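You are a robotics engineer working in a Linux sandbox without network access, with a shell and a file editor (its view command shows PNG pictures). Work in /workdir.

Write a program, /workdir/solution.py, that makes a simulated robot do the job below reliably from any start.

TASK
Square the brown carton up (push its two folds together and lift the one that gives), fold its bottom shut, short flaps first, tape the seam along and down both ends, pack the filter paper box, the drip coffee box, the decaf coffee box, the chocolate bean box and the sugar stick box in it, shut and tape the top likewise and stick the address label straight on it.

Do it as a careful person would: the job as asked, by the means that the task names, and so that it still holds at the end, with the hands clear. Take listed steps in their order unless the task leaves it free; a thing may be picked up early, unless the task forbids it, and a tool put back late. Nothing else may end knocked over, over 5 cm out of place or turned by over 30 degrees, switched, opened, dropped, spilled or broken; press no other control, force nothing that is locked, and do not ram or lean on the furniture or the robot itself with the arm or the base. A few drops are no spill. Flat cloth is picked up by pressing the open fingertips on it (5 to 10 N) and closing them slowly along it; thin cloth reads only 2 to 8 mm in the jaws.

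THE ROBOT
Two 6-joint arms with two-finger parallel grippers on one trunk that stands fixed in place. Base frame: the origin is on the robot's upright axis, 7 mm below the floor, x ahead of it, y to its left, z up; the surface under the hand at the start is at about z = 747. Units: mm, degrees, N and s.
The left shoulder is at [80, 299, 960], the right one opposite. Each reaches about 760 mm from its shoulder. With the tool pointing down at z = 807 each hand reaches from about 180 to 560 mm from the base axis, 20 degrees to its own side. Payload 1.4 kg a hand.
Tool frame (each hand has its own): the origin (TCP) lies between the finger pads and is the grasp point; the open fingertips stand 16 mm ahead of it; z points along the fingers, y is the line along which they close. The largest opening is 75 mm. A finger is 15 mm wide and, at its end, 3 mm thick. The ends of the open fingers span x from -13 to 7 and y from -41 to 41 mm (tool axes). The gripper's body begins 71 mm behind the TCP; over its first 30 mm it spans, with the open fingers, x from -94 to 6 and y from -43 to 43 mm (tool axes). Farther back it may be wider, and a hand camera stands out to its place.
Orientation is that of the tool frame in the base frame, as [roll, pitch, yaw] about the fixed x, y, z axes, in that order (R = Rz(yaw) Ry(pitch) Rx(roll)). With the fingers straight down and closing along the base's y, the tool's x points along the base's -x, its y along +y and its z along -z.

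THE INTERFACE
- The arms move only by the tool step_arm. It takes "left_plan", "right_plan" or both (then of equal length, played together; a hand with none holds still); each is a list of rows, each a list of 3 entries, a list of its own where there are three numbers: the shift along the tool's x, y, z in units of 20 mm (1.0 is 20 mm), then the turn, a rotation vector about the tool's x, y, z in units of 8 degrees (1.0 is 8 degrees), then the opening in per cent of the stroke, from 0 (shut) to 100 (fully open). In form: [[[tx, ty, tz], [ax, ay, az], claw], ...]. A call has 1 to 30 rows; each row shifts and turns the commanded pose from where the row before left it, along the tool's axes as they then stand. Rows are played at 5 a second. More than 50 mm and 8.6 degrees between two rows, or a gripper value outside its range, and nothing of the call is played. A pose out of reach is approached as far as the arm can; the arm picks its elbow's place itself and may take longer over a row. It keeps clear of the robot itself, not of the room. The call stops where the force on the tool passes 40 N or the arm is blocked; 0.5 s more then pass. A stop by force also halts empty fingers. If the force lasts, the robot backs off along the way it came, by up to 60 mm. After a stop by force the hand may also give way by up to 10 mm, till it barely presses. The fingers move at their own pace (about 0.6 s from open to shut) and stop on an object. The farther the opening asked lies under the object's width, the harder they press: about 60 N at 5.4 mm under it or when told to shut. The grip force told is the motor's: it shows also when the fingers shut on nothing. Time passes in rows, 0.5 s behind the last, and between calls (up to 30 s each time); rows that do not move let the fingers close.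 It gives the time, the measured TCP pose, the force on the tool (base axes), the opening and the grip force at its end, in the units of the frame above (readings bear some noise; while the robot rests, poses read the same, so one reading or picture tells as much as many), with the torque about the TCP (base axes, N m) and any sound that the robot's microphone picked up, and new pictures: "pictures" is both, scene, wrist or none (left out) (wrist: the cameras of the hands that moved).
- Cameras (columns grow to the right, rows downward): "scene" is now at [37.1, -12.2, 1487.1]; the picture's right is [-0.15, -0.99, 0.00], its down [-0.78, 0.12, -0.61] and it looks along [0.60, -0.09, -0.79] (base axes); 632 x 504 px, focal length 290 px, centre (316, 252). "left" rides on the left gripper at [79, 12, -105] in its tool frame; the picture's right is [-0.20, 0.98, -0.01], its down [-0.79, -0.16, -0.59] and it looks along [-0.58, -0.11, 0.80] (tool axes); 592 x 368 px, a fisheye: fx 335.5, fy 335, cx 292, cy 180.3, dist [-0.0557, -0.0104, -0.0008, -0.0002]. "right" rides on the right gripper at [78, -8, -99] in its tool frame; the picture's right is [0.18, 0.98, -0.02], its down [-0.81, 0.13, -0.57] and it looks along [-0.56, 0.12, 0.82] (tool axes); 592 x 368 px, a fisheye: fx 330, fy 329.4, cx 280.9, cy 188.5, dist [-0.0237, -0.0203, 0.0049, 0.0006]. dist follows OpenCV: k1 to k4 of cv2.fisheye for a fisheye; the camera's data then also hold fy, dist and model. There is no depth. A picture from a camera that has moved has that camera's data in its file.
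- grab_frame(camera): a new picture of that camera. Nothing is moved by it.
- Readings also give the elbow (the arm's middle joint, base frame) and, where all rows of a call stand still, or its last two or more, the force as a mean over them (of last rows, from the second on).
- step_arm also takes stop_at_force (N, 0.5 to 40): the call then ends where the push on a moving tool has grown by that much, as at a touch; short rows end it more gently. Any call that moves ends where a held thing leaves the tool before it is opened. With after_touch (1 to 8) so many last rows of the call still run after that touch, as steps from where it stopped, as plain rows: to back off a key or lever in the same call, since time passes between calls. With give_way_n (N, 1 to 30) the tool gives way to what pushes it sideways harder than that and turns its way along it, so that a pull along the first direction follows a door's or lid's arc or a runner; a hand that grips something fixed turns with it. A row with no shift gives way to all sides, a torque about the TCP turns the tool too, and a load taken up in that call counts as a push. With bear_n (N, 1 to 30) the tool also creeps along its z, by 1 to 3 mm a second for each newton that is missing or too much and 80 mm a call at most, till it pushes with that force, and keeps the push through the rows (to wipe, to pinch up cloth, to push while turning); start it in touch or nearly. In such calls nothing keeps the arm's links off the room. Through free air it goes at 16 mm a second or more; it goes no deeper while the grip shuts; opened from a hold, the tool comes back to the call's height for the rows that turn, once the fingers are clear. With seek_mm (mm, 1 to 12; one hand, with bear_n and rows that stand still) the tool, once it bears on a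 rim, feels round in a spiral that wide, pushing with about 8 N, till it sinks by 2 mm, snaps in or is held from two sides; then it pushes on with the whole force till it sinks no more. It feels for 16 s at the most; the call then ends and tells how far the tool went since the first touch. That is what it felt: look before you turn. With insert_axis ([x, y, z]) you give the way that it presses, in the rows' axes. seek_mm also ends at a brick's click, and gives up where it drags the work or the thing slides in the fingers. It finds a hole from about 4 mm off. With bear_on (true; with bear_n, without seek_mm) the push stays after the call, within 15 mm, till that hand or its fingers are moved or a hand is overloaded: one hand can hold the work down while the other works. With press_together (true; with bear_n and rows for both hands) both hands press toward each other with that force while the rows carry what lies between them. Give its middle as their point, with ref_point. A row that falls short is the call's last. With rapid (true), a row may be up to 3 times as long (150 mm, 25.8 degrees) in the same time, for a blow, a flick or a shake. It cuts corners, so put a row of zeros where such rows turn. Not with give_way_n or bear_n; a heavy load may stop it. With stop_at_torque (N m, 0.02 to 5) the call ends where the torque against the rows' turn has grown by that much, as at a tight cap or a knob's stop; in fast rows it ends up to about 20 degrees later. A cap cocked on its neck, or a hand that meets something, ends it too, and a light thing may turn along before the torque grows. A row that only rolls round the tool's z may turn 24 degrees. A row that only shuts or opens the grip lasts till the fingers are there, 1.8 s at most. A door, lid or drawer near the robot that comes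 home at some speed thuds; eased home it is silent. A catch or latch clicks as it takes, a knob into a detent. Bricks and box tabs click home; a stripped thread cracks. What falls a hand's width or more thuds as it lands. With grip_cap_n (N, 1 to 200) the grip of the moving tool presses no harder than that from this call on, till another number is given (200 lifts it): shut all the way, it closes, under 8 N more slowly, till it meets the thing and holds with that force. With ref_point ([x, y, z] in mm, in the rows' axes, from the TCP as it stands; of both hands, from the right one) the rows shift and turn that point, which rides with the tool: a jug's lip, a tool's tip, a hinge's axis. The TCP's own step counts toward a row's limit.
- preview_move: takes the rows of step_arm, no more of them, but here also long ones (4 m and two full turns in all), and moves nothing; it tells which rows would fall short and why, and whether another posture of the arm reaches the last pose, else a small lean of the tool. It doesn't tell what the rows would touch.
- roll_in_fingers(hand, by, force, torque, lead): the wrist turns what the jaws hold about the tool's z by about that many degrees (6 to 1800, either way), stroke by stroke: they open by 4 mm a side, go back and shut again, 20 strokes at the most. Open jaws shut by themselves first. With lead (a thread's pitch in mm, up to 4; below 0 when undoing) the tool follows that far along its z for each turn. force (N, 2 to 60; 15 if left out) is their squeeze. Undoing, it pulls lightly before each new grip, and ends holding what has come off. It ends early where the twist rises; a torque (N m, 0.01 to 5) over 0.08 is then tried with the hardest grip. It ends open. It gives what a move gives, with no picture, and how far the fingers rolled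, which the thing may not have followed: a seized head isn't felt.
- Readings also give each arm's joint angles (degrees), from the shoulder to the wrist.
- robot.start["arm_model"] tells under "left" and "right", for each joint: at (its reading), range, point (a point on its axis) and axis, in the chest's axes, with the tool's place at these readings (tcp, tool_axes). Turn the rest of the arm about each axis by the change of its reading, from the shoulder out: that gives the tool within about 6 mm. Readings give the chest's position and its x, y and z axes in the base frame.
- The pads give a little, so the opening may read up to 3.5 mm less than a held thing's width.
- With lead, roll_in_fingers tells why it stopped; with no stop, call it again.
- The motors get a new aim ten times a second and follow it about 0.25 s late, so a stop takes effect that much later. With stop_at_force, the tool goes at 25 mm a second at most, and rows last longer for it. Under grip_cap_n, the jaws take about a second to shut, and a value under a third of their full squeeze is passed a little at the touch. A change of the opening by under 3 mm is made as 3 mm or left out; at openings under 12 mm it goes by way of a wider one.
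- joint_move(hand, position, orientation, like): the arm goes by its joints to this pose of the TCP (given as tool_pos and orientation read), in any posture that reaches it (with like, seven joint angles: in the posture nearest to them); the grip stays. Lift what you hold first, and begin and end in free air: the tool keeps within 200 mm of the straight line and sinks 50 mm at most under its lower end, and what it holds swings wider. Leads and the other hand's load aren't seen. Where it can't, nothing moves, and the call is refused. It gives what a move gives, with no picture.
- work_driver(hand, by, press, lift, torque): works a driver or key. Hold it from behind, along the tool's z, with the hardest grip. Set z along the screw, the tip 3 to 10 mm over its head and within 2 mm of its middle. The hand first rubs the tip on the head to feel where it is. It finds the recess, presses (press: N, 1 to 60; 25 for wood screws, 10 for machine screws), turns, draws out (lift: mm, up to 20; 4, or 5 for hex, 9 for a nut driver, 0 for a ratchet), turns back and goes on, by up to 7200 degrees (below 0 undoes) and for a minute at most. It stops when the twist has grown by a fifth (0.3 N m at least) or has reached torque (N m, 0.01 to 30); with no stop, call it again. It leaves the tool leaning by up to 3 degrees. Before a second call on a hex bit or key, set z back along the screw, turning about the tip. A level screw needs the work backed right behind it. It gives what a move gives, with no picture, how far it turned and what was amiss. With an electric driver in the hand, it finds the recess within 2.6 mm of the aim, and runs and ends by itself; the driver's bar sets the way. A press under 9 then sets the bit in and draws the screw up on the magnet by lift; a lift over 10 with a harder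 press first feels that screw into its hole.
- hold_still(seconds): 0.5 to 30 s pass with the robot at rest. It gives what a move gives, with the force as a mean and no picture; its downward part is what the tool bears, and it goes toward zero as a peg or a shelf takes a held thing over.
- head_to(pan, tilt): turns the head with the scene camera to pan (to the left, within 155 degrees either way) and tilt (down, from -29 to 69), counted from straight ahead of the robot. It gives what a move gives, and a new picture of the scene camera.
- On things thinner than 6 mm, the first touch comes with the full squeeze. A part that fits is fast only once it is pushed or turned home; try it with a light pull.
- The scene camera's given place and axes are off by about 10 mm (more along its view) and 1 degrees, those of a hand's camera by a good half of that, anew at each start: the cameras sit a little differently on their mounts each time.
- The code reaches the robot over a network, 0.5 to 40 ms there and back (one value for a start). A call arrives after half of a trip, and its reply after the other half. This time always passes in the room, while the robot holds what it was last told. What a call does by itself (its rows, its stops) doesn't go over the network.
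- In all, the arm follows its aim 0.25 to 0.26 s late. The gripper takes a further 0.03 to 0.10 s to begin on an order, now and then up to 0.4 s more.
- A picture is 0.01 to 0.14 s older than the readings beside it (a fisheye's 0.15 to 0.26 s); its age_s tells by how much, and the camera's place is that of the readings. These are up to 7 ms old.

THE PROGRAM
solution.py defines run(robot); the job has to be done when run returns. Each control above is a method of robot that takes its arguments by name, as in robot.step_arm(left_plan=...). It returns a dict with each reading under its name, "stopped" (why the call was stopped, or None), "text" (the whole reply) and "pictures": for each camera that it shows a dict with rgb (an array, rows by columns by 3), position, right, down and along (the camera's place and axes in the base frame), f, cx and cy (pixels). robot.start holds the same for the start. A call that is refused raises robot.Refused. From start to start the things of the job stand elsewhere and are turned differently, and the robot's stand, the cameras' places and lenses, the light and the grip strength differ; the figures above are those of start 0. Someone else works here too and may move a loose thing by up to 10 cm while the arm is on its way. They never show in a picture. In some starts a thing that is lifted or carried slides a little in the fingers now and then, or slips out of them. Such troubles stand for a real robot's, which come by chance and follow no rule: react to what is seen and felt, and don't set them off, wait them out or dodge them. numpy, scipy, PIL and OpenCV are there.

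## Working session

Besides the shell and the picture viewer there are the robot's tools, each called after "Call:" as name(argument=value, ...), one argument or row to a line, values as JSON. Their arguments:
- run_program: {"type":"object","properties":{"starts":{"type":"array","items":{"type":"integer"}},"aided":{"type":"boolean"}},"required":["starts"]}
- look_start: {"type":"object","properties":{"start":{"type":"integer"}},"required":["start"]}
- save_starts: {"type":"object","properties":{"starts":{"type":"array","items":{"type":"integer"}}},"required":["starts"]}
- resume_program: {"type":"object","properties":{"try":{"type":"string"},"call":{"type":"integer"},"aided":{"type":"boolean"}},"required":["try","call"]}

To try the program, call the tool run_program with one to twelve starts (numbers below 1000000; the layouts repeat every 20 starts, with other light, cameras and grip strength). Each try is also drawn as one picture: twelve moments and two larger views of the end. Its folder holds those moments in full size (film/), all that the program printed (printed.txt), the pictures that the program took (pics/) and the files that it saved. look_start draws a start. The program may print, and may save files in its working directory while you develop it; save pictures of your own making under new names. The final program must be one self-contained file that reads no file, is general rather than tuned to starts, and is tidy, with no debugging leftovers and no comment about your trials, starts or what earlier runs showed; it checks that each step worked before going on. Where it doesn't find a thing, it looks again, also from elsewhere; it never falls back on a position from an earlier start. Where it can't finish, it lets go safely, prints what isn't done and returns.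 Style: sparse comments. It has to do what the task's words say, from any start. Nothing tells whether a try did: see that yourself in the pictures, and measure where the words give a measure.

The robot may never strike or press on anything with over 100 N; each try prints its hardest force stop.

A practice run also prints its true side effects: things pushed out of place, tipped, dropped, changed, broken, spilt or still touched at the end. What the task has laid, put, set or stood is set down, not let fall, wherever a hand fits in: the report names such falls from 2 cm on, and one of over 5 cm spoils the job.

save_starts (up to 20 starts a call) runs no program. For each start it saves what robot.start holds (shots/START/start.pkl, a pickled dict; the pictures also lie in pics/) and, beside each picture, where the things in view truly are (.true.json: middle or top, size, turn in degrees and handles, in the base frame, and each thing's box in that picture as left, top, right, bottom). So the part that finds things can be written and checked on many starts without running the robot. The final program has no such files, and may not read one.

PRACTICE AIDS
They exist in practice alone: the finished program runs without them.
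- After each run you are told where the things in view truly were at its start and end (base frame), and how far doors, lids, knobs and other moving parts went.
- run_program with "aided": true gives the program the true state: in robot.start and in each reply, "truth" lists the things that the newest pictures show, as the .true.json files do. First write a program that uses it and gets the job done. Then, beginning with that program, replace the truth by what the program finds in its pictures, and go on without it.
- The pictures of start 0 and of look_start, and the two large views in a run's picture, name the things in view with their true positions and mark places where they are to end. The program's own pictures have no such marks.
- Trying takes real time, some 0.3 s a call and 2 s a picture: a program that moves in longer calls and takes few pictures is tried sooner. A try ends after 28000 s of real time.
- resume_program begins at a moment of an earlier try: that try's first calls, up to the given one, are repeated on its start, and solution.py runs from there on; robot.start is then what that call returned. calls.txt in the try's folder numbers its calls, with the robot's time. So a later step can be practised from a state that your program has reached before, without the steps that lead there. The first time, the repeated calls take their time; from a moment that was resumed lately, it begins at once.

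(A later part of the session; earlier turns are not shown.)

Call:
run_program(
  starts=[0,1,2,8,12],
  aided=true,
)

```text
start 0: the program ran to its end; ended at 181 s after 116 calls; force stops 0; side effects: mo drip was dropped, not set down; drip coffee box was let fall 8 cm into its place; picture: runs/066_start0/film.png
truly, at the start (base frame, mm): brown carton middle [436.0, 54.0, 748.0], turned -94.0 degrees; filter paper box middle [618.0, 102.0, 761.0], turned 123.0 degrees; brown carton inside top [392.0, 57.0, 825.0], turned -94.0 degrees; drip coffee box middle [556.0, 224.0, 767.0], turned -10.0 degrees; decaf coffee box middle [620.0, 367.0, 767.0], turned 90.0 degrees; chocolate bean box middle [439.0, 298.0, 764.0], turned 178.0 degrees; sugar stick box middle [324.0, 360.0, 762.0], turned 8.0 degrees; address label middle [374.0, -428.0, 822.0], turned -94.0 degrees; brown carton back bottom flap middle [338.0, -90.0, 758.0], turned to 0.0 degrees (shut 90.0, open 0.0); brown carton front bottom flap middle [348.0, 60.0, 748.0], turned to 0.0 degrees (shut 90.0, open 0.0); brown carton back wall middle [427.0, -95.0, 758.0], turned to 178.0 degrees (shut 90.0, open 0.0); brown carton left bottom flap middle [354.0, 95.0, 755.0], turned to 0.0 degrees (shut 90.0, open 0.0); brown carton left wall middle [439.0, 89.0, 755.0], turned to 2.0 degrees (shut 90.0, open 0.0); brown carton back top flap middle [516.0, -101.0, 758.0], turned to 0.0 degrees (shut 90.0, open 0.0); brown carton front top flap middle [525.0, 49.0, 748.0], turned to 0.0 degrees (shut 90.0, open 0.0); brown carton left top flap middle [523.0, 84.0, 755.0], turned to 0.0 degrees (shut 90.0, open 0.0)
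truly, at the end (base frame, mm): brown carton middle [436.0, 54.0, 748.0], turned -94.0 degrees; filter paper box middle [618.0, 102.0, 761.0], turned 123.0 degrees; drip coffee box middle [562.0, 331.0, 773.0], turned -99.0 degrees; decaf coffee box middle [620.0, 367.0, 767.0], turned 90.0 degrees; chocolate bean box middle [489.0, 425.0, 764.0], turned 98.0 degrees; sugar stick box middle [324.0, 360.0, 762.0], turned 8.0 degrees; address label middle [374.0, -428.0, 822.0], turned -94.0 degrees; label feeder middle [407.0, -430.0, 784.0], turned -94.0 degrees; roast sample tin middle [350.0, -766.0, 778.0], turned -94.0 degrees; red tape gun middle [468.0, -283.0, 776.0], turned 6.0 degrees; riser knob middle [440.0, -768.0, 756.0], turned -94.0 degrees
truly, parts that move: brown carton back bottom flap turns from 90 (shut) to 0 (open) degrees: 0 at the start, 0 to 0 on the way, 0 at the end; brown carton front bottom flap turns from 90 (shut) to 0 (open) degrees: 0 at the start, 0 to 0 on the way, 0 at the end; brown carton back wall turns from 90 (shut) to 0 (open) degrees: 178 at the start, 178 to 178 on the way, 178 at the end; brown carton left bottom flap turns from 90 (shut) to 0 (open) degrees: 0 at the start, 0 to 0 on the way, 0 at the end; brown carton left wall turns from 90 (shut) to 0 (open) degrees: 2 at the start, 2 to 2 on the way, 2 at the end; brown carton back top flap turns from 90 (shut) to 0 (open) degrees: 0 at the start, 0 to 0 on the way, 0 at the end; brown carton front top flap turns from 90 (shut) to 0 (open) degrees: 0 at the start, 0 to 0 on the way, 0 at the end; brown carton left top flap turns from 90 (shut) to 0 (open) degrees: 0 at the start, 0 to 0 on the way, 0 at the end
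Trouble: stopped in row 6 (left hand): the held thing left the tool; the commanded pose is now the measured one.
Trouble: the drip coffee box is not where it was.
Trouble: the drip coffee box is not where it was.

start 1: the program ran to its end; ended at 181 s after 125 calls; force stops 0; side effects: none; picture: runs/066_start1/film.png
truly, at the start (base frame, mm): brown carton middle [354.0, 103.0, 742.0], turned -84.0 degrees; filter paper box middle [308.0, 304.0, 754.0], turned 111.0 degrees; brown carton inside top [310.0, 98.0, 818.0], turned -84.0 degrees; drip coffee box middle [225.0, 457.0, 760.0], turned -135.0 degrees; decaf coffee box middle [415.0, 260.0, 760.0], turned 167.0 degrees; chocolate bean box middle [363.0, 435.0, 757.0], turned 42.0 degrees; sugar stick box middle [210.0, 302.0, 755.0], turned -25.0 degrees; address label middle [371.0, -383.0, 815.0], turned -84.0 degrees; brown carton back bottom flap middle [281.0, -55.0, 751.0], turned to 0.0 degrees (shut 90.0, open 0.0); brown carton front bottom flap middle [266.0, 94.0, 742.0], turned to 0.0 degrees (shut 90.0, open 0.0); brown carton left bottom flap middle [266.0, 129.0, 748.0], turned to 0.0 degrees (shut 90.0, open 0.0); brown carton back wall middle [369.0, -46.0, 751.0], turned to 178.0 degrees (shut 90.0, open 0.0); brown carton left wall middle [351.0, 138.0, 748.0], turned to 2.0 degrees (shut 90.0, open 0.0); brown carton back top flap middle [458.0, -38.0, 751.0], turned to 0.0 degrees (shut 90.0, open 0.0); brown carton front top flap middle [443.0, 112.0, 742.0], turned to 0.0 degrees (shut 90.0, open 0.0); brown carton left top flap middle [435.0, 146.0, 748.0], turned to 0.0 degrees (shut 90.0, open 0.0)
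truly, at the end (base frame, mm): brown carton middle [354.0, 103.0, 742.0], turned -84.0 degrees; filter paper box middle [308.0, 304.0, 754.0], turned 111.0 degrees; drip coffee box middle [225.0, 457.0, 760.0], turned -135.0 degrees; decaf coffee box middle [415.0, 260.0, 760.0], turned 167.0 degrees; chocolate bean box middle [363.0, 435.0, 757.0], turned 42.0 degrees; sugar stick box middle [573.0, 434.0, 755.0], turned 124.0 degrees; address label middle [371.0, -383.0, 815.0], turned -84.0 degrees; label feeder middle [404.0, -380.0, 777.0], turned -84.0 degrees; roast sample tin middle [402.0, -721.0, 771.0], turned -84.0 degrees; slate coaster middle [331.0, 737.0, 744.0], turned -48.0 degrees; red tape gun middle [430.0, -232.0, 769.0], turned 4.0 degrees; roast sample tin middle [409.0, -795.0, 771.0], turned -84.0 degrees; brown carton left bottom flap middle [266.0, 129.0, 748.0], turned to 0.0 degrees (shut 90.0, open 0.0); riser knob middle [491.0, -708.0, 749.0], turned -84.0 degrees; brown carton left wall middle [351.0, 138.0, 748.0], turned to 2.0 degrees (shut 90.0, open 0.0)
truly, parts that move: brown carton back bottom flap turns from 90 (shut) to 0 (open) degrees: 0 at the start, 0 to 0 on the way, 0 at the end; brown carton front bottom flap turns from 90 (shut) to 0 (open) degrees: 0 at the start, 0 to 0 on the way, 0 at the end; brown carton left bottom flap turns from 90 (shut) to 0 (open) degrees: 0 at the start, 0 to 0 on the way, 0 at the end; brown carton back wall turns from 90 (shut) to 0 (open) degrees: 178 at the start, 178 to 178 on the way, 178 at the end; brown carton left wall turns from 90 (shut) to 0 (open) degrees: 2 at the start, 2 to 2 on the way, 2 at the end; brown carton back top flap turns from 90 (shut) to 0 (open) degrees: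 0 at the start, 0 to 0 on the way, 0 at the end; brown carton front top flap turns from 90 (shut) to 0 (open) degrees: 0 at the start, 0 to 0 on the way, 0 at the end; brown carton left top flap turns from 90 (shut) to 0 (open) degrees: 0 at the start, 0 to 0 on the way, 0 at the end
Trouble: the filter paper box is not where it was.
Trouble: the filter paper box is not where it was.
Trouble: the filter paper box is not where it was.

start 2: the program ran to its end; ended at 1028 s after 485 calls; force stops 0; side effects: none; picture: runs/066_start2/film.png
truly, at the start (base frame, mm): brown carton middle [474.0, 69.0, 732.0], turned -86.0 degrees; filter paper box middle [576.0, 374.0, 744.0], turned -96.0 degrees; brown carton inside top [429.0, 66.0, 809.0], turned -86.0 degrees; drip coffee box middle [398.0, 393.0, 750.0], turned 10.0 degrees; decaf coffee box middle [638.0, 207.0, 750.0], turned 67.0 degrees; chocolate bean box middle [309.0, 209.0, 747.0], turned 112.0 degrees; sugar stick box middle [455.0, 257.0, 745.0], turned 112.0 degrees; address label middle [472.0, -417.0, 805.0], turned -86.0 degrees; brown carton back bottom flap middle [394.0, -86.0, 741.0], turned to 0.0 degrees (shut 90.0, open 0.0); brown carton left bottom flap middle [387.0, 98.0, 739.0], turned to 0.0 degrees (shut 90.0, open 0.0); brown carton front bottom flap middle [385.0, 63.0, 732.0], turned to 0.0 degrees (shut 90.0, open 0.0); brown carton left wall middle [471.0, 104.0, 739.0], turned to 2.0 degrees (shut 90.0, open 0.0); brown carton back wall middle [483.0, -81.0, 741.0], turned to 178.0 degrees (shut 90.0, open 0.0); brown carton left top flap middle [556.0, 109.0, 739.0], turned to 0.0 degrees (shut 90.0, open 0.0); brown carton front top flap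 middle [562.0, 74.0, 732.0], turned to 0.0 degrees (shut 90.0, open 0.0); brown carton back top flap middle [571.0, -76.0, 741.0], turned to 0.0 degrees (shut 90.0, open 0.0)
truly, at the end (base frame, mm): address label middle [472.0, -417.0, 805.0], turned -86.0 degrees; label feeder middle [504.0, -415.0, 768.0], turned -86.0 degrees; roast sample tin middle [489.0, -756.0, 761.0], turned -86.0 degrees
truly, parts that move: brown carton back bottom flap turns from 90 (shut) to 0 (open) degrees: 0 at the start, 0 to 90.6 on the way, 90.6 at the end; brown carton left bottom flap turns from 90 (shut) to 0 (open) degrees: 0 at the start, -0.7 to 168.3 on the way, 102.2 at the end; brown carton front bottom flap turns from 90 (shut) to 0 (open) degrees: 0 at the start, 0 to 90.6 on the way, 90.6 at the end; brown carton left wall turns from 90 (shut) to 0 (open) degrees: 2 at the start, 2 to 135 on the way, 87.4 at the end; brown carton back wall turns from 90 (shut) to 0 (open) degrees: 178 at the start, 45 to 178 on the way, 92.6 at the end; brown carton left top flap turns from 90 (shut) to 0 (open) degrees: 0 at the start, 0 to 0 on the way, -0 at the end; brown carton front top flap turns from 90 (shut) to 0 (open) degrees: 0 at the start, -0.2 to 1.8 on the way, 1.1 at the end; brown carton back top flap turns from 90 (shut) to 0 (open) degrees: 0 at the start, 0 to 1.5 on the way, 1 at the end
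The left arm keeps its last aim: it found no way there; nothing moved
Trouble: an arm fell short of its goal.
Trouble: the tape gun's roller has lost its way on the carton.
Trouble: the tape gun's roller has lost its way on the carton.
Trouble: the tape gun's roller has lost its way on the carton.

start 8: the program ran to its end; ended at 190 s after 115 calls; force stops 1, the hardest at 180 N; side effects: none; picture: runs/066_start8/film.png
truly, at the start (base frame, mm): filter paper box middle [658.0, 33.0, 748.0], turned 79.0 degrees; brown carton inside top [457.0, 193.0, 813.0], turned -115.0 degrees; drip coffee box middle [444.0, 505.0, 754.0], turned -165.0 degrees; decaf coffee box middle [719.0, 417.0, 754.0], turned -49.0 degrees; chocolate bean box middle [692.0, 243.0, 751.0], turned 107.0 degrees; sugar stick box middle [383.0, 409.0, 749.0], turned 69.0 degrees; address label middle [369.0, -383.0, 810.0], turned -115.0 degrees; label feeder middle [399.0, -397.0, 772.0], turned -115.0 degrees; red tape gun middle [465.0, -218.0, 763.0], turned -16.0 degrees; slate coaster middle [482.0, 817.0, 738.0], turned -3.0 degrees; roast sample tin middle [423.0, -702.0, 765.0], turned -92.0 degrees; riser knob middle [513.0, -701.0, 743.0], turned -92.0 degrees; size sign middle [593.0, 793.0, 769.0], turned -115.0 degrees; brown carton right top flap middle [497.0, -29.0, 739.0], turned to -0.0 degrees (shut 90.0, open 0.0)
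truly, at the end (base frame, mm): filter paper box middle [658.0, 33.0, 748.0], turned 79.0 degrees; brown carton inside top [457.0, 193.0, 813.0], turned -115.0 degrees; drip coffee box middle [444.0, 505.0, 754.0], turned -165.0 degrees; decaf coffee box middle [719.0, 417.0, 754.0], turned -50.0 degrees; chocolate bean box middle [752.0, 257.0, 751.0], turned 111.0 degrees; sugar stick box middle [383.0, 409.0, 749.0], turned 69.0 degrees; address label middle [369.0, -383.0, 810.0], turned -115.0 degrees; label feeder middle [399.0, -397.0, 772.0], turned -115.0 degrees; roast sample tin middle [423.0, -702.0, 765.0], turned -92.0 degrees; roast sample tin middle [421.0, -777.0, 765.0], turned -92.0 degrees; brown carton left bottom flap middle [435.0, 242.0, 743.0], turned to 0.0 degrees (shut 90.0, open 0.0); red tape gun middle [465.0, -218.0, 763.0], turned -16.0 degrees; brown carton front bottom flap middle [417.0, 211.0, 736.0], turned to 0.0 degrees (shut 90.0, open 0.0); riser knob middle [513.0, -701.0, 743.0], turned -92.0 degrees
truly, parts that move: brown carton right top flap turns from 90 (shut) to 0 (open) degrees: -0 at the start, -0 to -0 on the way, -0 at the end; brown carton left bottom flap turns from 90 (shut) to 0 (open) degrees: 0 at the start, 0 to 0 on the way, 0 at the end; brown carton front bottom flap turns from 90 (shut) to 0 (open) degrees: 0 at the start, 0 to 0 on the way, 0 at the end; brown carton left wall turns from 90 (shut) to 0 (open) degrees: 2 at the start, 2 to 2 on the way, 2 at the end; brown carton back bottom flap turns from 90 (shut) to 0 (open) degrees: 0 at the start, 0 to 0 on the way, 0 at the end; brown carton right bottom flap turns from 90 (shut) to 0 (open) degrees: -0 at the start, -0 to -0 on the way, -0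 at the end; brown carton back wall turns from 90 (shut) to 0 (open) degrees: 178 at the start, 178 to 178 on the way, 178 at the end; brown carton left top flap turns from 90 (shut) to 0 (open) degrees: 0 at the start, 0 to 0 on the way, 0 at the end
Trouble: the address label is nowhere to be seen.
Trouble: stopped in row 18 (left hand): the force on the tool passed its limit at 180 N (the readings are from after the stop); the commanded pose is now the measured one.
Trouble: the address label is nowhere to be seen.

start 12: the program ran to its end; ended at 130 s after 90 calls; force stops 0; side effects: none; picture: runs/066_start12/film.png
truly, at the start (base frame, mm): brown carton middle [280.0, 79.0, 743.0], turned -79.0 degrees; filter paper box middle [360.0, 432.0, 756.0], turned 28.0 degrees; brown carton inside top [236.0, 70.0, 820.0], turned -79.0 degrees; drip coffee box middle [377.0, 313.0, 762.0], turned -94.0 degrees; decaf coffee box middle [479.0, 166.0, 762.0], turned 111.0 degrees; chocolate bean box middle [286.0, 245.0, 759.0], turned -6.0 degrees; sugar stick box middle [581.0, 259.0, 757.0], turned -60.0 degrees; address label middle [305.0, -480.0, 817.0], turned -111.0 degrees; brown carton back wall middle [310.0, -68.0, 753.0], turned to 178.0 degrees (shut 90.0, open 0.0); brown carton back bottom flap middle [223.0, -86.0, 753.0], turned to 0.0 degrees (shut 90.0, open 0.0); brown carton back top flap middle [397.0, -51.0, 753.0], turned to 0.0 degrees (shut 90.0, open 0.0); brown carton front bottom flap middle [193.0, 61.0, 743.0], turned to 0.0 degrees (shut 90.0, open 0.0); brown carton left top flap middle [356.0, 130.0, 750.0], turned to 0.0 degrees (shut 90.0, open 0.0); brown carton left wall middle [273.0, 113.0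, 750.0], turned to 2.0 degrees (shut 90.0, open 0.0); brown carton left bottom flap middle [190.0, 96.0, 750.0], turned to 0.0 degrees (shut 90.0, open 0.0); brown carton front top flap middle [367.0, 96.0, 743.0], turned to 0.0 degrees (shut 90.0, open 0.0)
truly, at the end (base frame, mm): brown carton middle [280.0, 79.0, 743.0], turned -79.0 degrees; filter paper box middle [360.0, 432.0, 756.0], turned 28.0 degrees; brown carton inside top [236.0, 70.0, 820.0], turned -79.0 degrees; drip coffee box middle [377.0, 313.0, 762.0], turned -94.0 degrees; decaf coffee box middle [479.0, 166.0, 762.0], turned 111.0 degrees; chocolate bean box middle [286.0, 245.0, 759.0], turned -6.0 degrees; address label middle [305.0, -480.0, 817.0], turned -111.0 degrees; label feeder middle [336.0, -492.0, 779.0], turned -111.0 degrees; red tape gun middle [381.0, -294.0, 771.0], turned -15.0 degrees; roast sample tin middle [292.0, -781.0, 773.0], turned -94.0 degrees; slate coaster middle [361.0, 719.0, 746.0], turned -28.0 degrees; riser knob middle [382.0, -783.0, 751.0], turned -94.0 degrees; brown carton left wall middle [273.0, 113.0, 750.0], turned to 2.0 degrees (shut 90.0, open 0.0); riser post middle [466.0, -795.0, 803.0], turned -94.0 degrees; brown carton right bottom flap middle [233.0, -119.0, 746.0], turned to -0.0 degrees (shut 90.0, open 0.0)
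truly, parts that move: brown carton back wall turns from 90 (shut) to 0 (open) degrees: 178 at the start, 178 to 178 on the way, 178 at the end; brown carton back bottom flap turns from 90 (shut) to 0 (open) degrees: 0 at the start, 0 to 0 on the way, 0 at the end; brown carton back top flap turns from 90 (shut) to 0 (open) degrees: 0 at the start, 0 to 0 on the way, 0 at the end; brown carton front bottom flap turns from 90 (shut) to 0 (open) degrees: 0 at the start, 0 to 0 on the way, 0 at the end; brown carton left top flap turns from 90 (shut) to 0 (open) degrees: 0 at the start, 0 to 0 on the way, 0 at the end; brown carton left wall turns from 90 (shut) to 0 (open) degrees: 2 at the start, 2 to 2 on the way, 2 at the end; brown carton left bottom flap turns from 90 (shut) to 0 (open) degrees: 0 at the start, 0 to 0 on the way, 0 at the end; brown carton front top flap turns from 90 (shut) to 0 (open) degrees: 0 at the start, 0 to 0 on the way, 0 at the end
Trouble: the chocolate bean box is not where it was.
Trouble: the chocolate bean box is not where it was.
Trouble: the chocolate bean box is not where it was.
```

```bash
cd /workdir && wc -l src/* && ls runs | tail -8
```

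```text
     1 src/ORDER
   250 src/boxes.py
   192 src/calib.py
    51 src/cam.py
   200 src/fold.py
   147 src/kin.py
   118 src/label.py
   104 src/main.py
   254 src/move.py
   209 src/plan.py
   226 src/rig.py
   384 src/see.py
   185 src/tape.py
   100 src/things.py
  2421 total
062_start15
065_start0
065_start2
066_start0
066_start1
066_start12
066_start2
066_start8
```

```bash
cd /workdir && cat src/main.py && cat src/boxes.py
```

```text
def working_zone(cell):
    return [Block(spot(cell, 375, 90), (450, 480, 200))]


def make_room(cell):
    find_things(cell)
    goal = squaring_spot(cell)
    swept = [flat_block(blend(cell.flat, goal, s)) for s in (0.25, 0.5, 0.75, 1)]
    swept = [Block(b.T, b.size + (45, 45, 200)) for b in swept] + [Block(goal @ pose((0, 140, 0)), (160, 120, 200))]
    clear_boxes(cell, working_zone(cell) + swept)


def square_carton(cell):
    goal = squaring_spot(cell)
    for _ in range(4):
        if np.all(np.less(gap(see_flat(cell), goal), (16, 4))):
            break
        drag_flat(cell, goal)
        cell.rest()
    square_up(cell)


def turn_bottom_up(cell):
    roll_carton(cell, 1)
    to_bench(cell)


def turn_top_up(cell):
    roll_carton(cell, 3)
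    clear_boxes(cell, working_zone(cell))


def pack_boxes(cell):
    for name in BOXES:
        if name not in cell.packed:
            to_bench(cell, lambda: cell.packed and packing_plan(cell, cell.carton, name)[0] > 6)
            pack_box(cell, name)


def shut_flaps(cell):
    to_bench(cell)
    fold_flaps(cell)


def tape_seam(cell):
    to_bench(cell, lambda: steadying_hold(cell, Roller(cell, GUN_GRIPS["left"]), 40))
    pick_gun(cell)
    pass_gun(cell, "right", "left")
    run_tape(cell)


def free_hands(cell):
    """Puts back whatever the hands hold, and parks them."""
    for hand, name in cell.holding.items():
        if name != "label" and cell.opening(hand) < 8:
            cell.hold(hand)
            if cell.arms[hand].width < 8:
                cell.go(hand, cell.aim(hand), 20, dwell=3)
    if cell.holding["left"] == "gun":
        cell.rest("right")
        pass_gun(cell, "left", "right")
    if cell.holding["right"] == "gun":
        cell.rest("left")
        return_gun(cell)
    for hand, name in cell.holding.items():
        if name in BOXES:
            cell.travel(hand, raised(cell.taken_at, 50), speed=150)
            cell.go(hand, cell.taken_at, speed=40, dwell=1)
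            let_go(cell, hand, cell.opening(hand) + 18)
    cell.rest()


STEPS = [("look the table over", get_ready), ("make room", make_room), ("square the carton", square_carton),
         ("turn its bottom up", turn_bottom_up), ("fold the bottom", shut_flaps), ("tape the bottom", tape_seam),
         ("turn it top up", turn_top_up), ("pack the boxes", pack_boxes), ("fold the top", shut_flaps),
         ("tape the top", tape_seam), ("stick the label on", stick_label)]


def persist(cell, step, tries=4):
    done = False
    for attempt in range(tries + 1):
        try:
            if attempt:
                free_hands(cell)
            if not done and attempt < tries:
                step(cell)
                done = True
                free_hands(cell)
            return done
        except Trouble as trouble:
            print("Trouble: %s." % trouble)
            note('TROUBLE', trouble, where())
    return False


def run(robot):
    cell = Cell(robot)
    for i, (_, step) in enumerate(STEPS):
        if not persist(cell, step):
            print("Not done: %s." % ", ".join(name for name, _ in STEPS[i:]))
            return
    print("The carton is packed, taped and labelled.")


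# Across, along and above the table, in the carton: one at its left end, two side by side at its right, two on top.
SLOTS = dict(zip(BOXES, ((0, 53, 7), (15, -55, 7), (-17, -55, 7), (0, 45, 35), (-14, -50, 47))))
SQUEEZE = dict(zip(BOXES, (11, 20, 20, 20, 20)))
WEIGHTS = dict(zip(BOXES, (0.5, 2, 2, 1.5, 1.2)))


def box_grip(size, along, pitch, flip=0):
    return pose((0, 0, 0), rz(180 * (flip > 0))) @ pose((along, 0, max(21 - size[2] / 2, size[2] / 2 - 13)), ry(-pitch) @ DOWN)


def packed_block(carton, name):
    x, y, z = SLOTS[name]
    return Block(carton.place @ pose((48 if name == "drip coffee box" else x, y, z + BOXES[name][2] / 2), rz(90)), BOXES[name])


def way_in(carton, name, roll, side_mid, shift, lean_mid, lean_top):
    """Poses of a box from above the carton down to its slot."""
    (x, y, z), size = SLOTS[name], BOXES[name]
    z += size[2] / 2 + size[1] / 2 * abs(math.sin(math.radians(roll)))
    top = HIGH + FLAP + 28 + size[2] / 2
    marks, keys = (z + 15, (z + top) / 2, top), np.transpose([(x, y, roll), (side_mid, y + shift, lean_mid), (0, y + shift, lean_top)])
    steps = [[np.interp(h, marks, key) for key in keys] + [h] for h in np.r_[np.linspace(top, z + 15, 7), z]]
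    return [carton.place @ pose((x, y, h), ry(-lean) @ rz(-90)) for x, y, lean, h in steps]


def packing_plan(cell, carton, name, reach=lambda along, pitch: np.inf):
    size, balls = BOXES[name], hand_balls(BOXES[name][1] + 4)
    packed = [packed_block(carton, n) for n in list(BOXES)[:list(BOXES).index(name)]]
    solids, shaft = Solids(carton.shaft() + packed + cell.blocks["table"]), Solids(carton.shaft())
    corners = Block(np.eye(4), size).balls(200)

    def score(v):
        value, grip = reach(*v[:2]), box_grip(size, *v[:2])
        for B, slack, mouth in zip(way_in(carton, name, *v[2:])[::-1], (6, 6, 4, 2, 0, 0, 0, 0), (9, 9, 6, 3, 0, -3, -3, 0)):
            if value > -40:
                value = min(value, ease("left", B @ grip, balls, solids) + slack, shaft.room(moved(B, corners)) + mouth)
        return value - abs(v[2]) / 8 - abs(v[0]) * WEIGHTS[name] / 30

    x, end = SLOTS[name][0], size[0] / 2 - 11
    seeds = [(along, pitch, 0, x / 2, -SLOTS[name][1] / 7, 0, 10) for along, pitch in ((10, 42), (-25, 15), (end, -6))]
    value, v = search(score, (-end, -25, -16, -30, -15, -15, -15), (end, 48, 16, 30, 15, 15, 30), 14, 100, seeds)
    return value, v[:2], way_in(carton, name, *v[2:])


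def canted(B, roll):
    """A box tipped on one long edge, as it is held when the hand leans to the side."""
    return B @ pose((0, 0, 30 * abs(math.sin(math.radians(roll)))), rx(roll))


def grasp_ease(cell, hand, name, more=()):
    """A measure of how well the hand gets at this box when it lies at B."""
    size, solids = cell.blocks[name][0].size, Solids(cell.solids(name, "table").blocks + list(more))
    balls = hand_balls(size[1] + 18)

    def measure(B, along, pitch, flip, roll=0):
        T = canted(B, roll) @ box_grip(size, along, pitch, flip)
        value = ease(hand, T, balls, solids)
        return (value if value < -100 else min(value, ease(hand, raised(T, 50), balls, solids))) - abs(roll) / 4

    return measure


GRASPS = (-26, -25, -1, -12), (26, 48, 1, 12)


def best_grasp(measure, B):
    return search(lambda v: measure(B, *v), *GRASPS, 12, 80)


def take_box(cell, hand, name, along, pitch, flip, roll=0):
    B, size = cell.blocks[name][0].T, cell.blocks[name][0].size
    grip = box_grip(size, along, pitch, flip)
    cell.travel(hand, raised(canted(B, roll) @ grip, 50), size[1] + 20)
    cell.settle(hand)
    found = find_box_in(cell, cell.look(hand), name) or find_box_in(cell, cell.look(), name)
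    note('  hover', found and (inv(B) @ found.T)[:3, 3].round(), found and round(wrap(heading(inv(B) @ found.T), 180)))
    check_unmoved(name, B, found and found.T)
    B = found.T @ pose((0, 0, 0), rz(180 * (found.T[:3, 0] @ B[:3, 0] < 0)))
    T = cell.taken_at = canted(B, roll) @ grip
    cell.move({hand: [raised(T, 35), raised(T, 2)]}, speed=50)
    cell.dry_width = size[1]
    cell.grip(hand, 0, grip_cap_n=SQUEEZE[name])
    if abs(cell.opening(hand) - size[1]) > 5:
        let_go(cell, hand, size[1] + 20)
        raise Trouble("the %s hand missed the %s" % (hand, name))
    del cell.blocks[name]
    cell.hold(hand, name, Block(inv(grip), size).balls(), WEIGHTS[name], inv(grip)[:3, 3])
    cell.go(hand, raised(T, 50), speed=60)
    bstate(cell, name, cell.at(hand) @ inv(grip), hand)


def let_go(cell, hand, width):
    cell.hold(hand)
    cell.grip(hand, width)
    cell.go(hand, raised(cell.aim(hand), 50), speed=80)


def shift_box(cell, name, zone):
    """Sets a box down clear of the zone, where the left hand can take it as packing needs."""
    B, size, plans = cell.blocks[name][0].T, cell.blocks[name][0].size, []
    carton = Carton(spot(cell, *BENCH), 3)
    grasp, later = packing_plan(cell, carton, name)[1], grasp_ease(cell, "left", name, [carton.block])
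    others, zone = cell.solids(name, "table"), Solids(zone)

    def place(v):
        return raised(spot(cell, *v[-3:]), size[2] / 2)

    def fit(v):
        outline = Block(place(v), size).balls(25)
        return min(others.room(outline) - 15, zone.room(outline) + 8, cell.inland(outline).min() - 5, later(place(v), *grasp, 0))

    spots = [(x, y, yaw) for x in range(240, 640, 50) for y in range(280, 640, 50) for yaw in range(-100, 101, 25)]
    spots = sorted(spots, key=fit)[-40:]
    for hand in HANDS:
        measure = grasp_ease(cell, hand, name)

        def score(v):
            value = measure(B, *v[:4])
            return value if value < -100 else min(value + 6, measure(place(v), *v[:2], *v[4:6]), fit(v))

        value, first = best_grasp(measure, B)
        if value > -3:
            seeds = [np.r_[first, flip, 0, s] for s in spots for flip in (-1, 1)]
            plans.append(search(score, GRASPS[0] + (-1, -8, 200, 150, -130), GRASPS[1] + (1, 8, 660, 640, 130), 14, 0, seeds) + (hand,))
    value, v, hand = max(plans, key=lambda plan: plan[0], default=(-1, None, None))
    note('shift', name, hand, round(value), v)
    if value < 3:
        return False
    take_box(cell, hand, name, *v[:4])
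    T = canted(place(v), v[5]) @ box_grip(size, *v[:2], v[4])
    cell.travel(hand, raised(T, 50), speed=150)
    cell.go(hand, T, speed=40, dwell=1)
    let_go(cell, hand, size[1] + 18)
    cell.blocks[name] = [Block(place(v), size)]
    bstate(cell, name, place(v))
    return True


def drag_plan(cell, hand, name, worth):
    """The best shift by worth(new pose) for a thing under the open fingertips, and the hand's pose on it."""
    block, solids, balls = cell.blocks[name][0], cell.solids(name), hand_balls(26)
    outline, others = block.balls(25), cell.solids(name, "table")
    tight = min(12, others.room(outline) - 1)

    def grip(v):
        back = -unit((*v[:2], 1e-6)) * (block.size[1] / 2 - 12 if name in BOXES else 0)
        return tip(apply(block.T, (0, 0, block.size[2] / 2)) + back, slant(v[2], v[3], v[2])) @ pose((-7, 0, 0))

    def score(v):
        T, steps = grip(v), [pose((*v[:2] * s, 0)) for s in (0.1, 0.25, 0.5, 0.75, 1)]
        clear = min(others.room(moved(D, outline)) for D in steps) - tight
        clear = min([0, clear, cell.inland(moved(steps[-1], outline)).min() + 20]
                    + [ease(hand, raised(P, z), balls[8:], solids) - 8 for P in (T, steps[-1] @ T) for z in (0, 30)])
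        return 10 * clear + worth(steps[-1] @ block.T) - np.hypot(*v[:2]) / 20 - v[3] / 30

    value, v = search(score, (-200, -150, -70, 5), (60, 280, 70, 56), samples=150)
    return value, grip(v), vec(*v[:2], 0)


def drag(cell, hand, name, T, shift, force):
    note('drag', name, hand, shift.round())
    cell.travel(hand, raised(T, 30), 26)
    cell.settle(hand)
    push = force * (0.2 * unit(shift) - UP)
    end = pose(shift) @ T
    cell.move({hand: [T, Goal(T, push=-force * UP), Goal(T, push=push), Goal(end, push=push), end, raised(end, 30)]}, speed=40)
    cell.blocks[name] = [Block(pose(shift) @ b.T, b.size) for b in cell.blocks[name]]


def fetch_box(cell, name):
    """Draws a box that is out of reach, or hemmed in, to a better place."""
    block, others = cell.blocks[name][0], cell.solids(name, "table")

    def worth(B):
        far = np.hypot(*(B[:2, 3] - (60, 300)))
        return -max(far - 490, 260 - far, 0) + 2 * min(others.room(Block(B, block.size).balls(25)) - 30, 0)

    value, T, shift = drag_plan(cell, "left", name, worth)
    if value < worth(block.T) + 10:
        return False
    drag(cell, "left", name, T, shift, SQUEEZE[name])
    return True


def clear_boxes(cell, zone):
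    """Moves the boxes out of the zone, and those that the standing carton would put out of reach."""
    standing = [Carton(spot(cell, *BENCH), 3).block]

    def in_the_way(name):
        return Solids(zone).room(cell.blocks[name][0].balls(25)) < -8

    def awkward(name):
        return best_grasp(grasp_ease(cell, "left", name, standing), cell.blocks[name][0].T)[0] < 3

    for _ in range(16):
        see_boxes(cell)
        waiting = sorted((n for n in BOXES if in_the_way(n) or awkward(n)), key=lambda n: cell.blocks[n][0].T[0, 3])
        if not any(shift_box(cell, n, zone) for n in waiting) and not any(fetch_box(cell, n) for n in waiting):
            break
    note('left', [(n, in_the_way(n)) for n in waiting])


def shove_box(cell, name):
    """Pushes a packed box against the far wall with the closed fingers, to make room beside it."""
    carton, (x, y, z), size = cell.carton, SLOTS[name], BOXES[name]
    fist, solids = hand_balls(0), Solids(carton.shaft())
    first, last = x - size[1] / 2 - 13, WIDE / 2 - BOARD - size[1] - 4

    def way(v):
        marks = (first, z + size[2] + 14, -3), (first, z + 18, -3), (last, z + 14, v[1]), (last - 12, z + size[2] + 14, v[1] / 2)
        return [carton.place @ tip((a, y + v[2], h), ry(-lean) @ rz(-90) @ ry(-v[0]) @ DOWN) for a, h, lean in marks]

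    value, v = search(lambda v: min([12] + [ease("left", T, fist, solids) for T in way(v)]) - abs(v[2]) / 2 - abs(v[1] - 10) / 4,
                      (0, 0, -5), (50, 14, 15), 11.5, 60)
    note('shove', round(value), v)
    over, down, home, back = way(v)
    cell.move({"left": [Goal(over, 0)] * 3 + [down, home, Goal(home, push=carton.place[:3, 0]), back]}, speed=40)


def pack_box(cell, name):
    best = packing_plan(cell, cell.carton, name)[0]
    for _ in range(3):
        see_boxes(cell)
        B, measure = cell.blocks[name][0].T, grasp_ease(cell, "left", name)
        value, grasp, way = packing_plan(cell, cell.carton, name, lambda *g: 2 + max(measure(B, *g, flip) for flip in (-1, 1)))
        note('pack', name, round(best), grasp, round(value))
        if value > min(best - 2.5, 7) or not (shift_box(cell, name, []) or fetch_box(cell, name)):
            break
    take_box(cell, "left", name, *grasp, max((-1, 1), key=lambda flip: measure(B, *grasp, flip)))
    way = [B @ box_grip(BOXES[name], *grasp) for B in way]
    cell.travel("left", way[0], speed=150)
    cell.settle("left")
    confirm_carton(cell)
    cell.move({"left": way[1:]}, speed=50, dwell=1)
    show(cell, 'in', 'left')
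    if cell.at("left")[2, 3] > way[-1][2, 3] + 12:
        cell.move({"left": way[-2::-1]}, speed=70)
        raise Trouble("the %s does not go down into its place" % name)
    cell.hold("left")
    cell.packed.append(name)
    cell.grip("left", BOXES[name][1] + 8)
    if name == "drip coffee box":
        cell.move({"left": way[-2:-5:-1]}, speed=70)
        bstate(cell, name, cell.carton.place)
        shove_box(cell, name)
        way = way[:-2]
    cell.move({"left": way[-2::-1]}, speed=70)
    bstate(cell, name, cell.carton.place)
```

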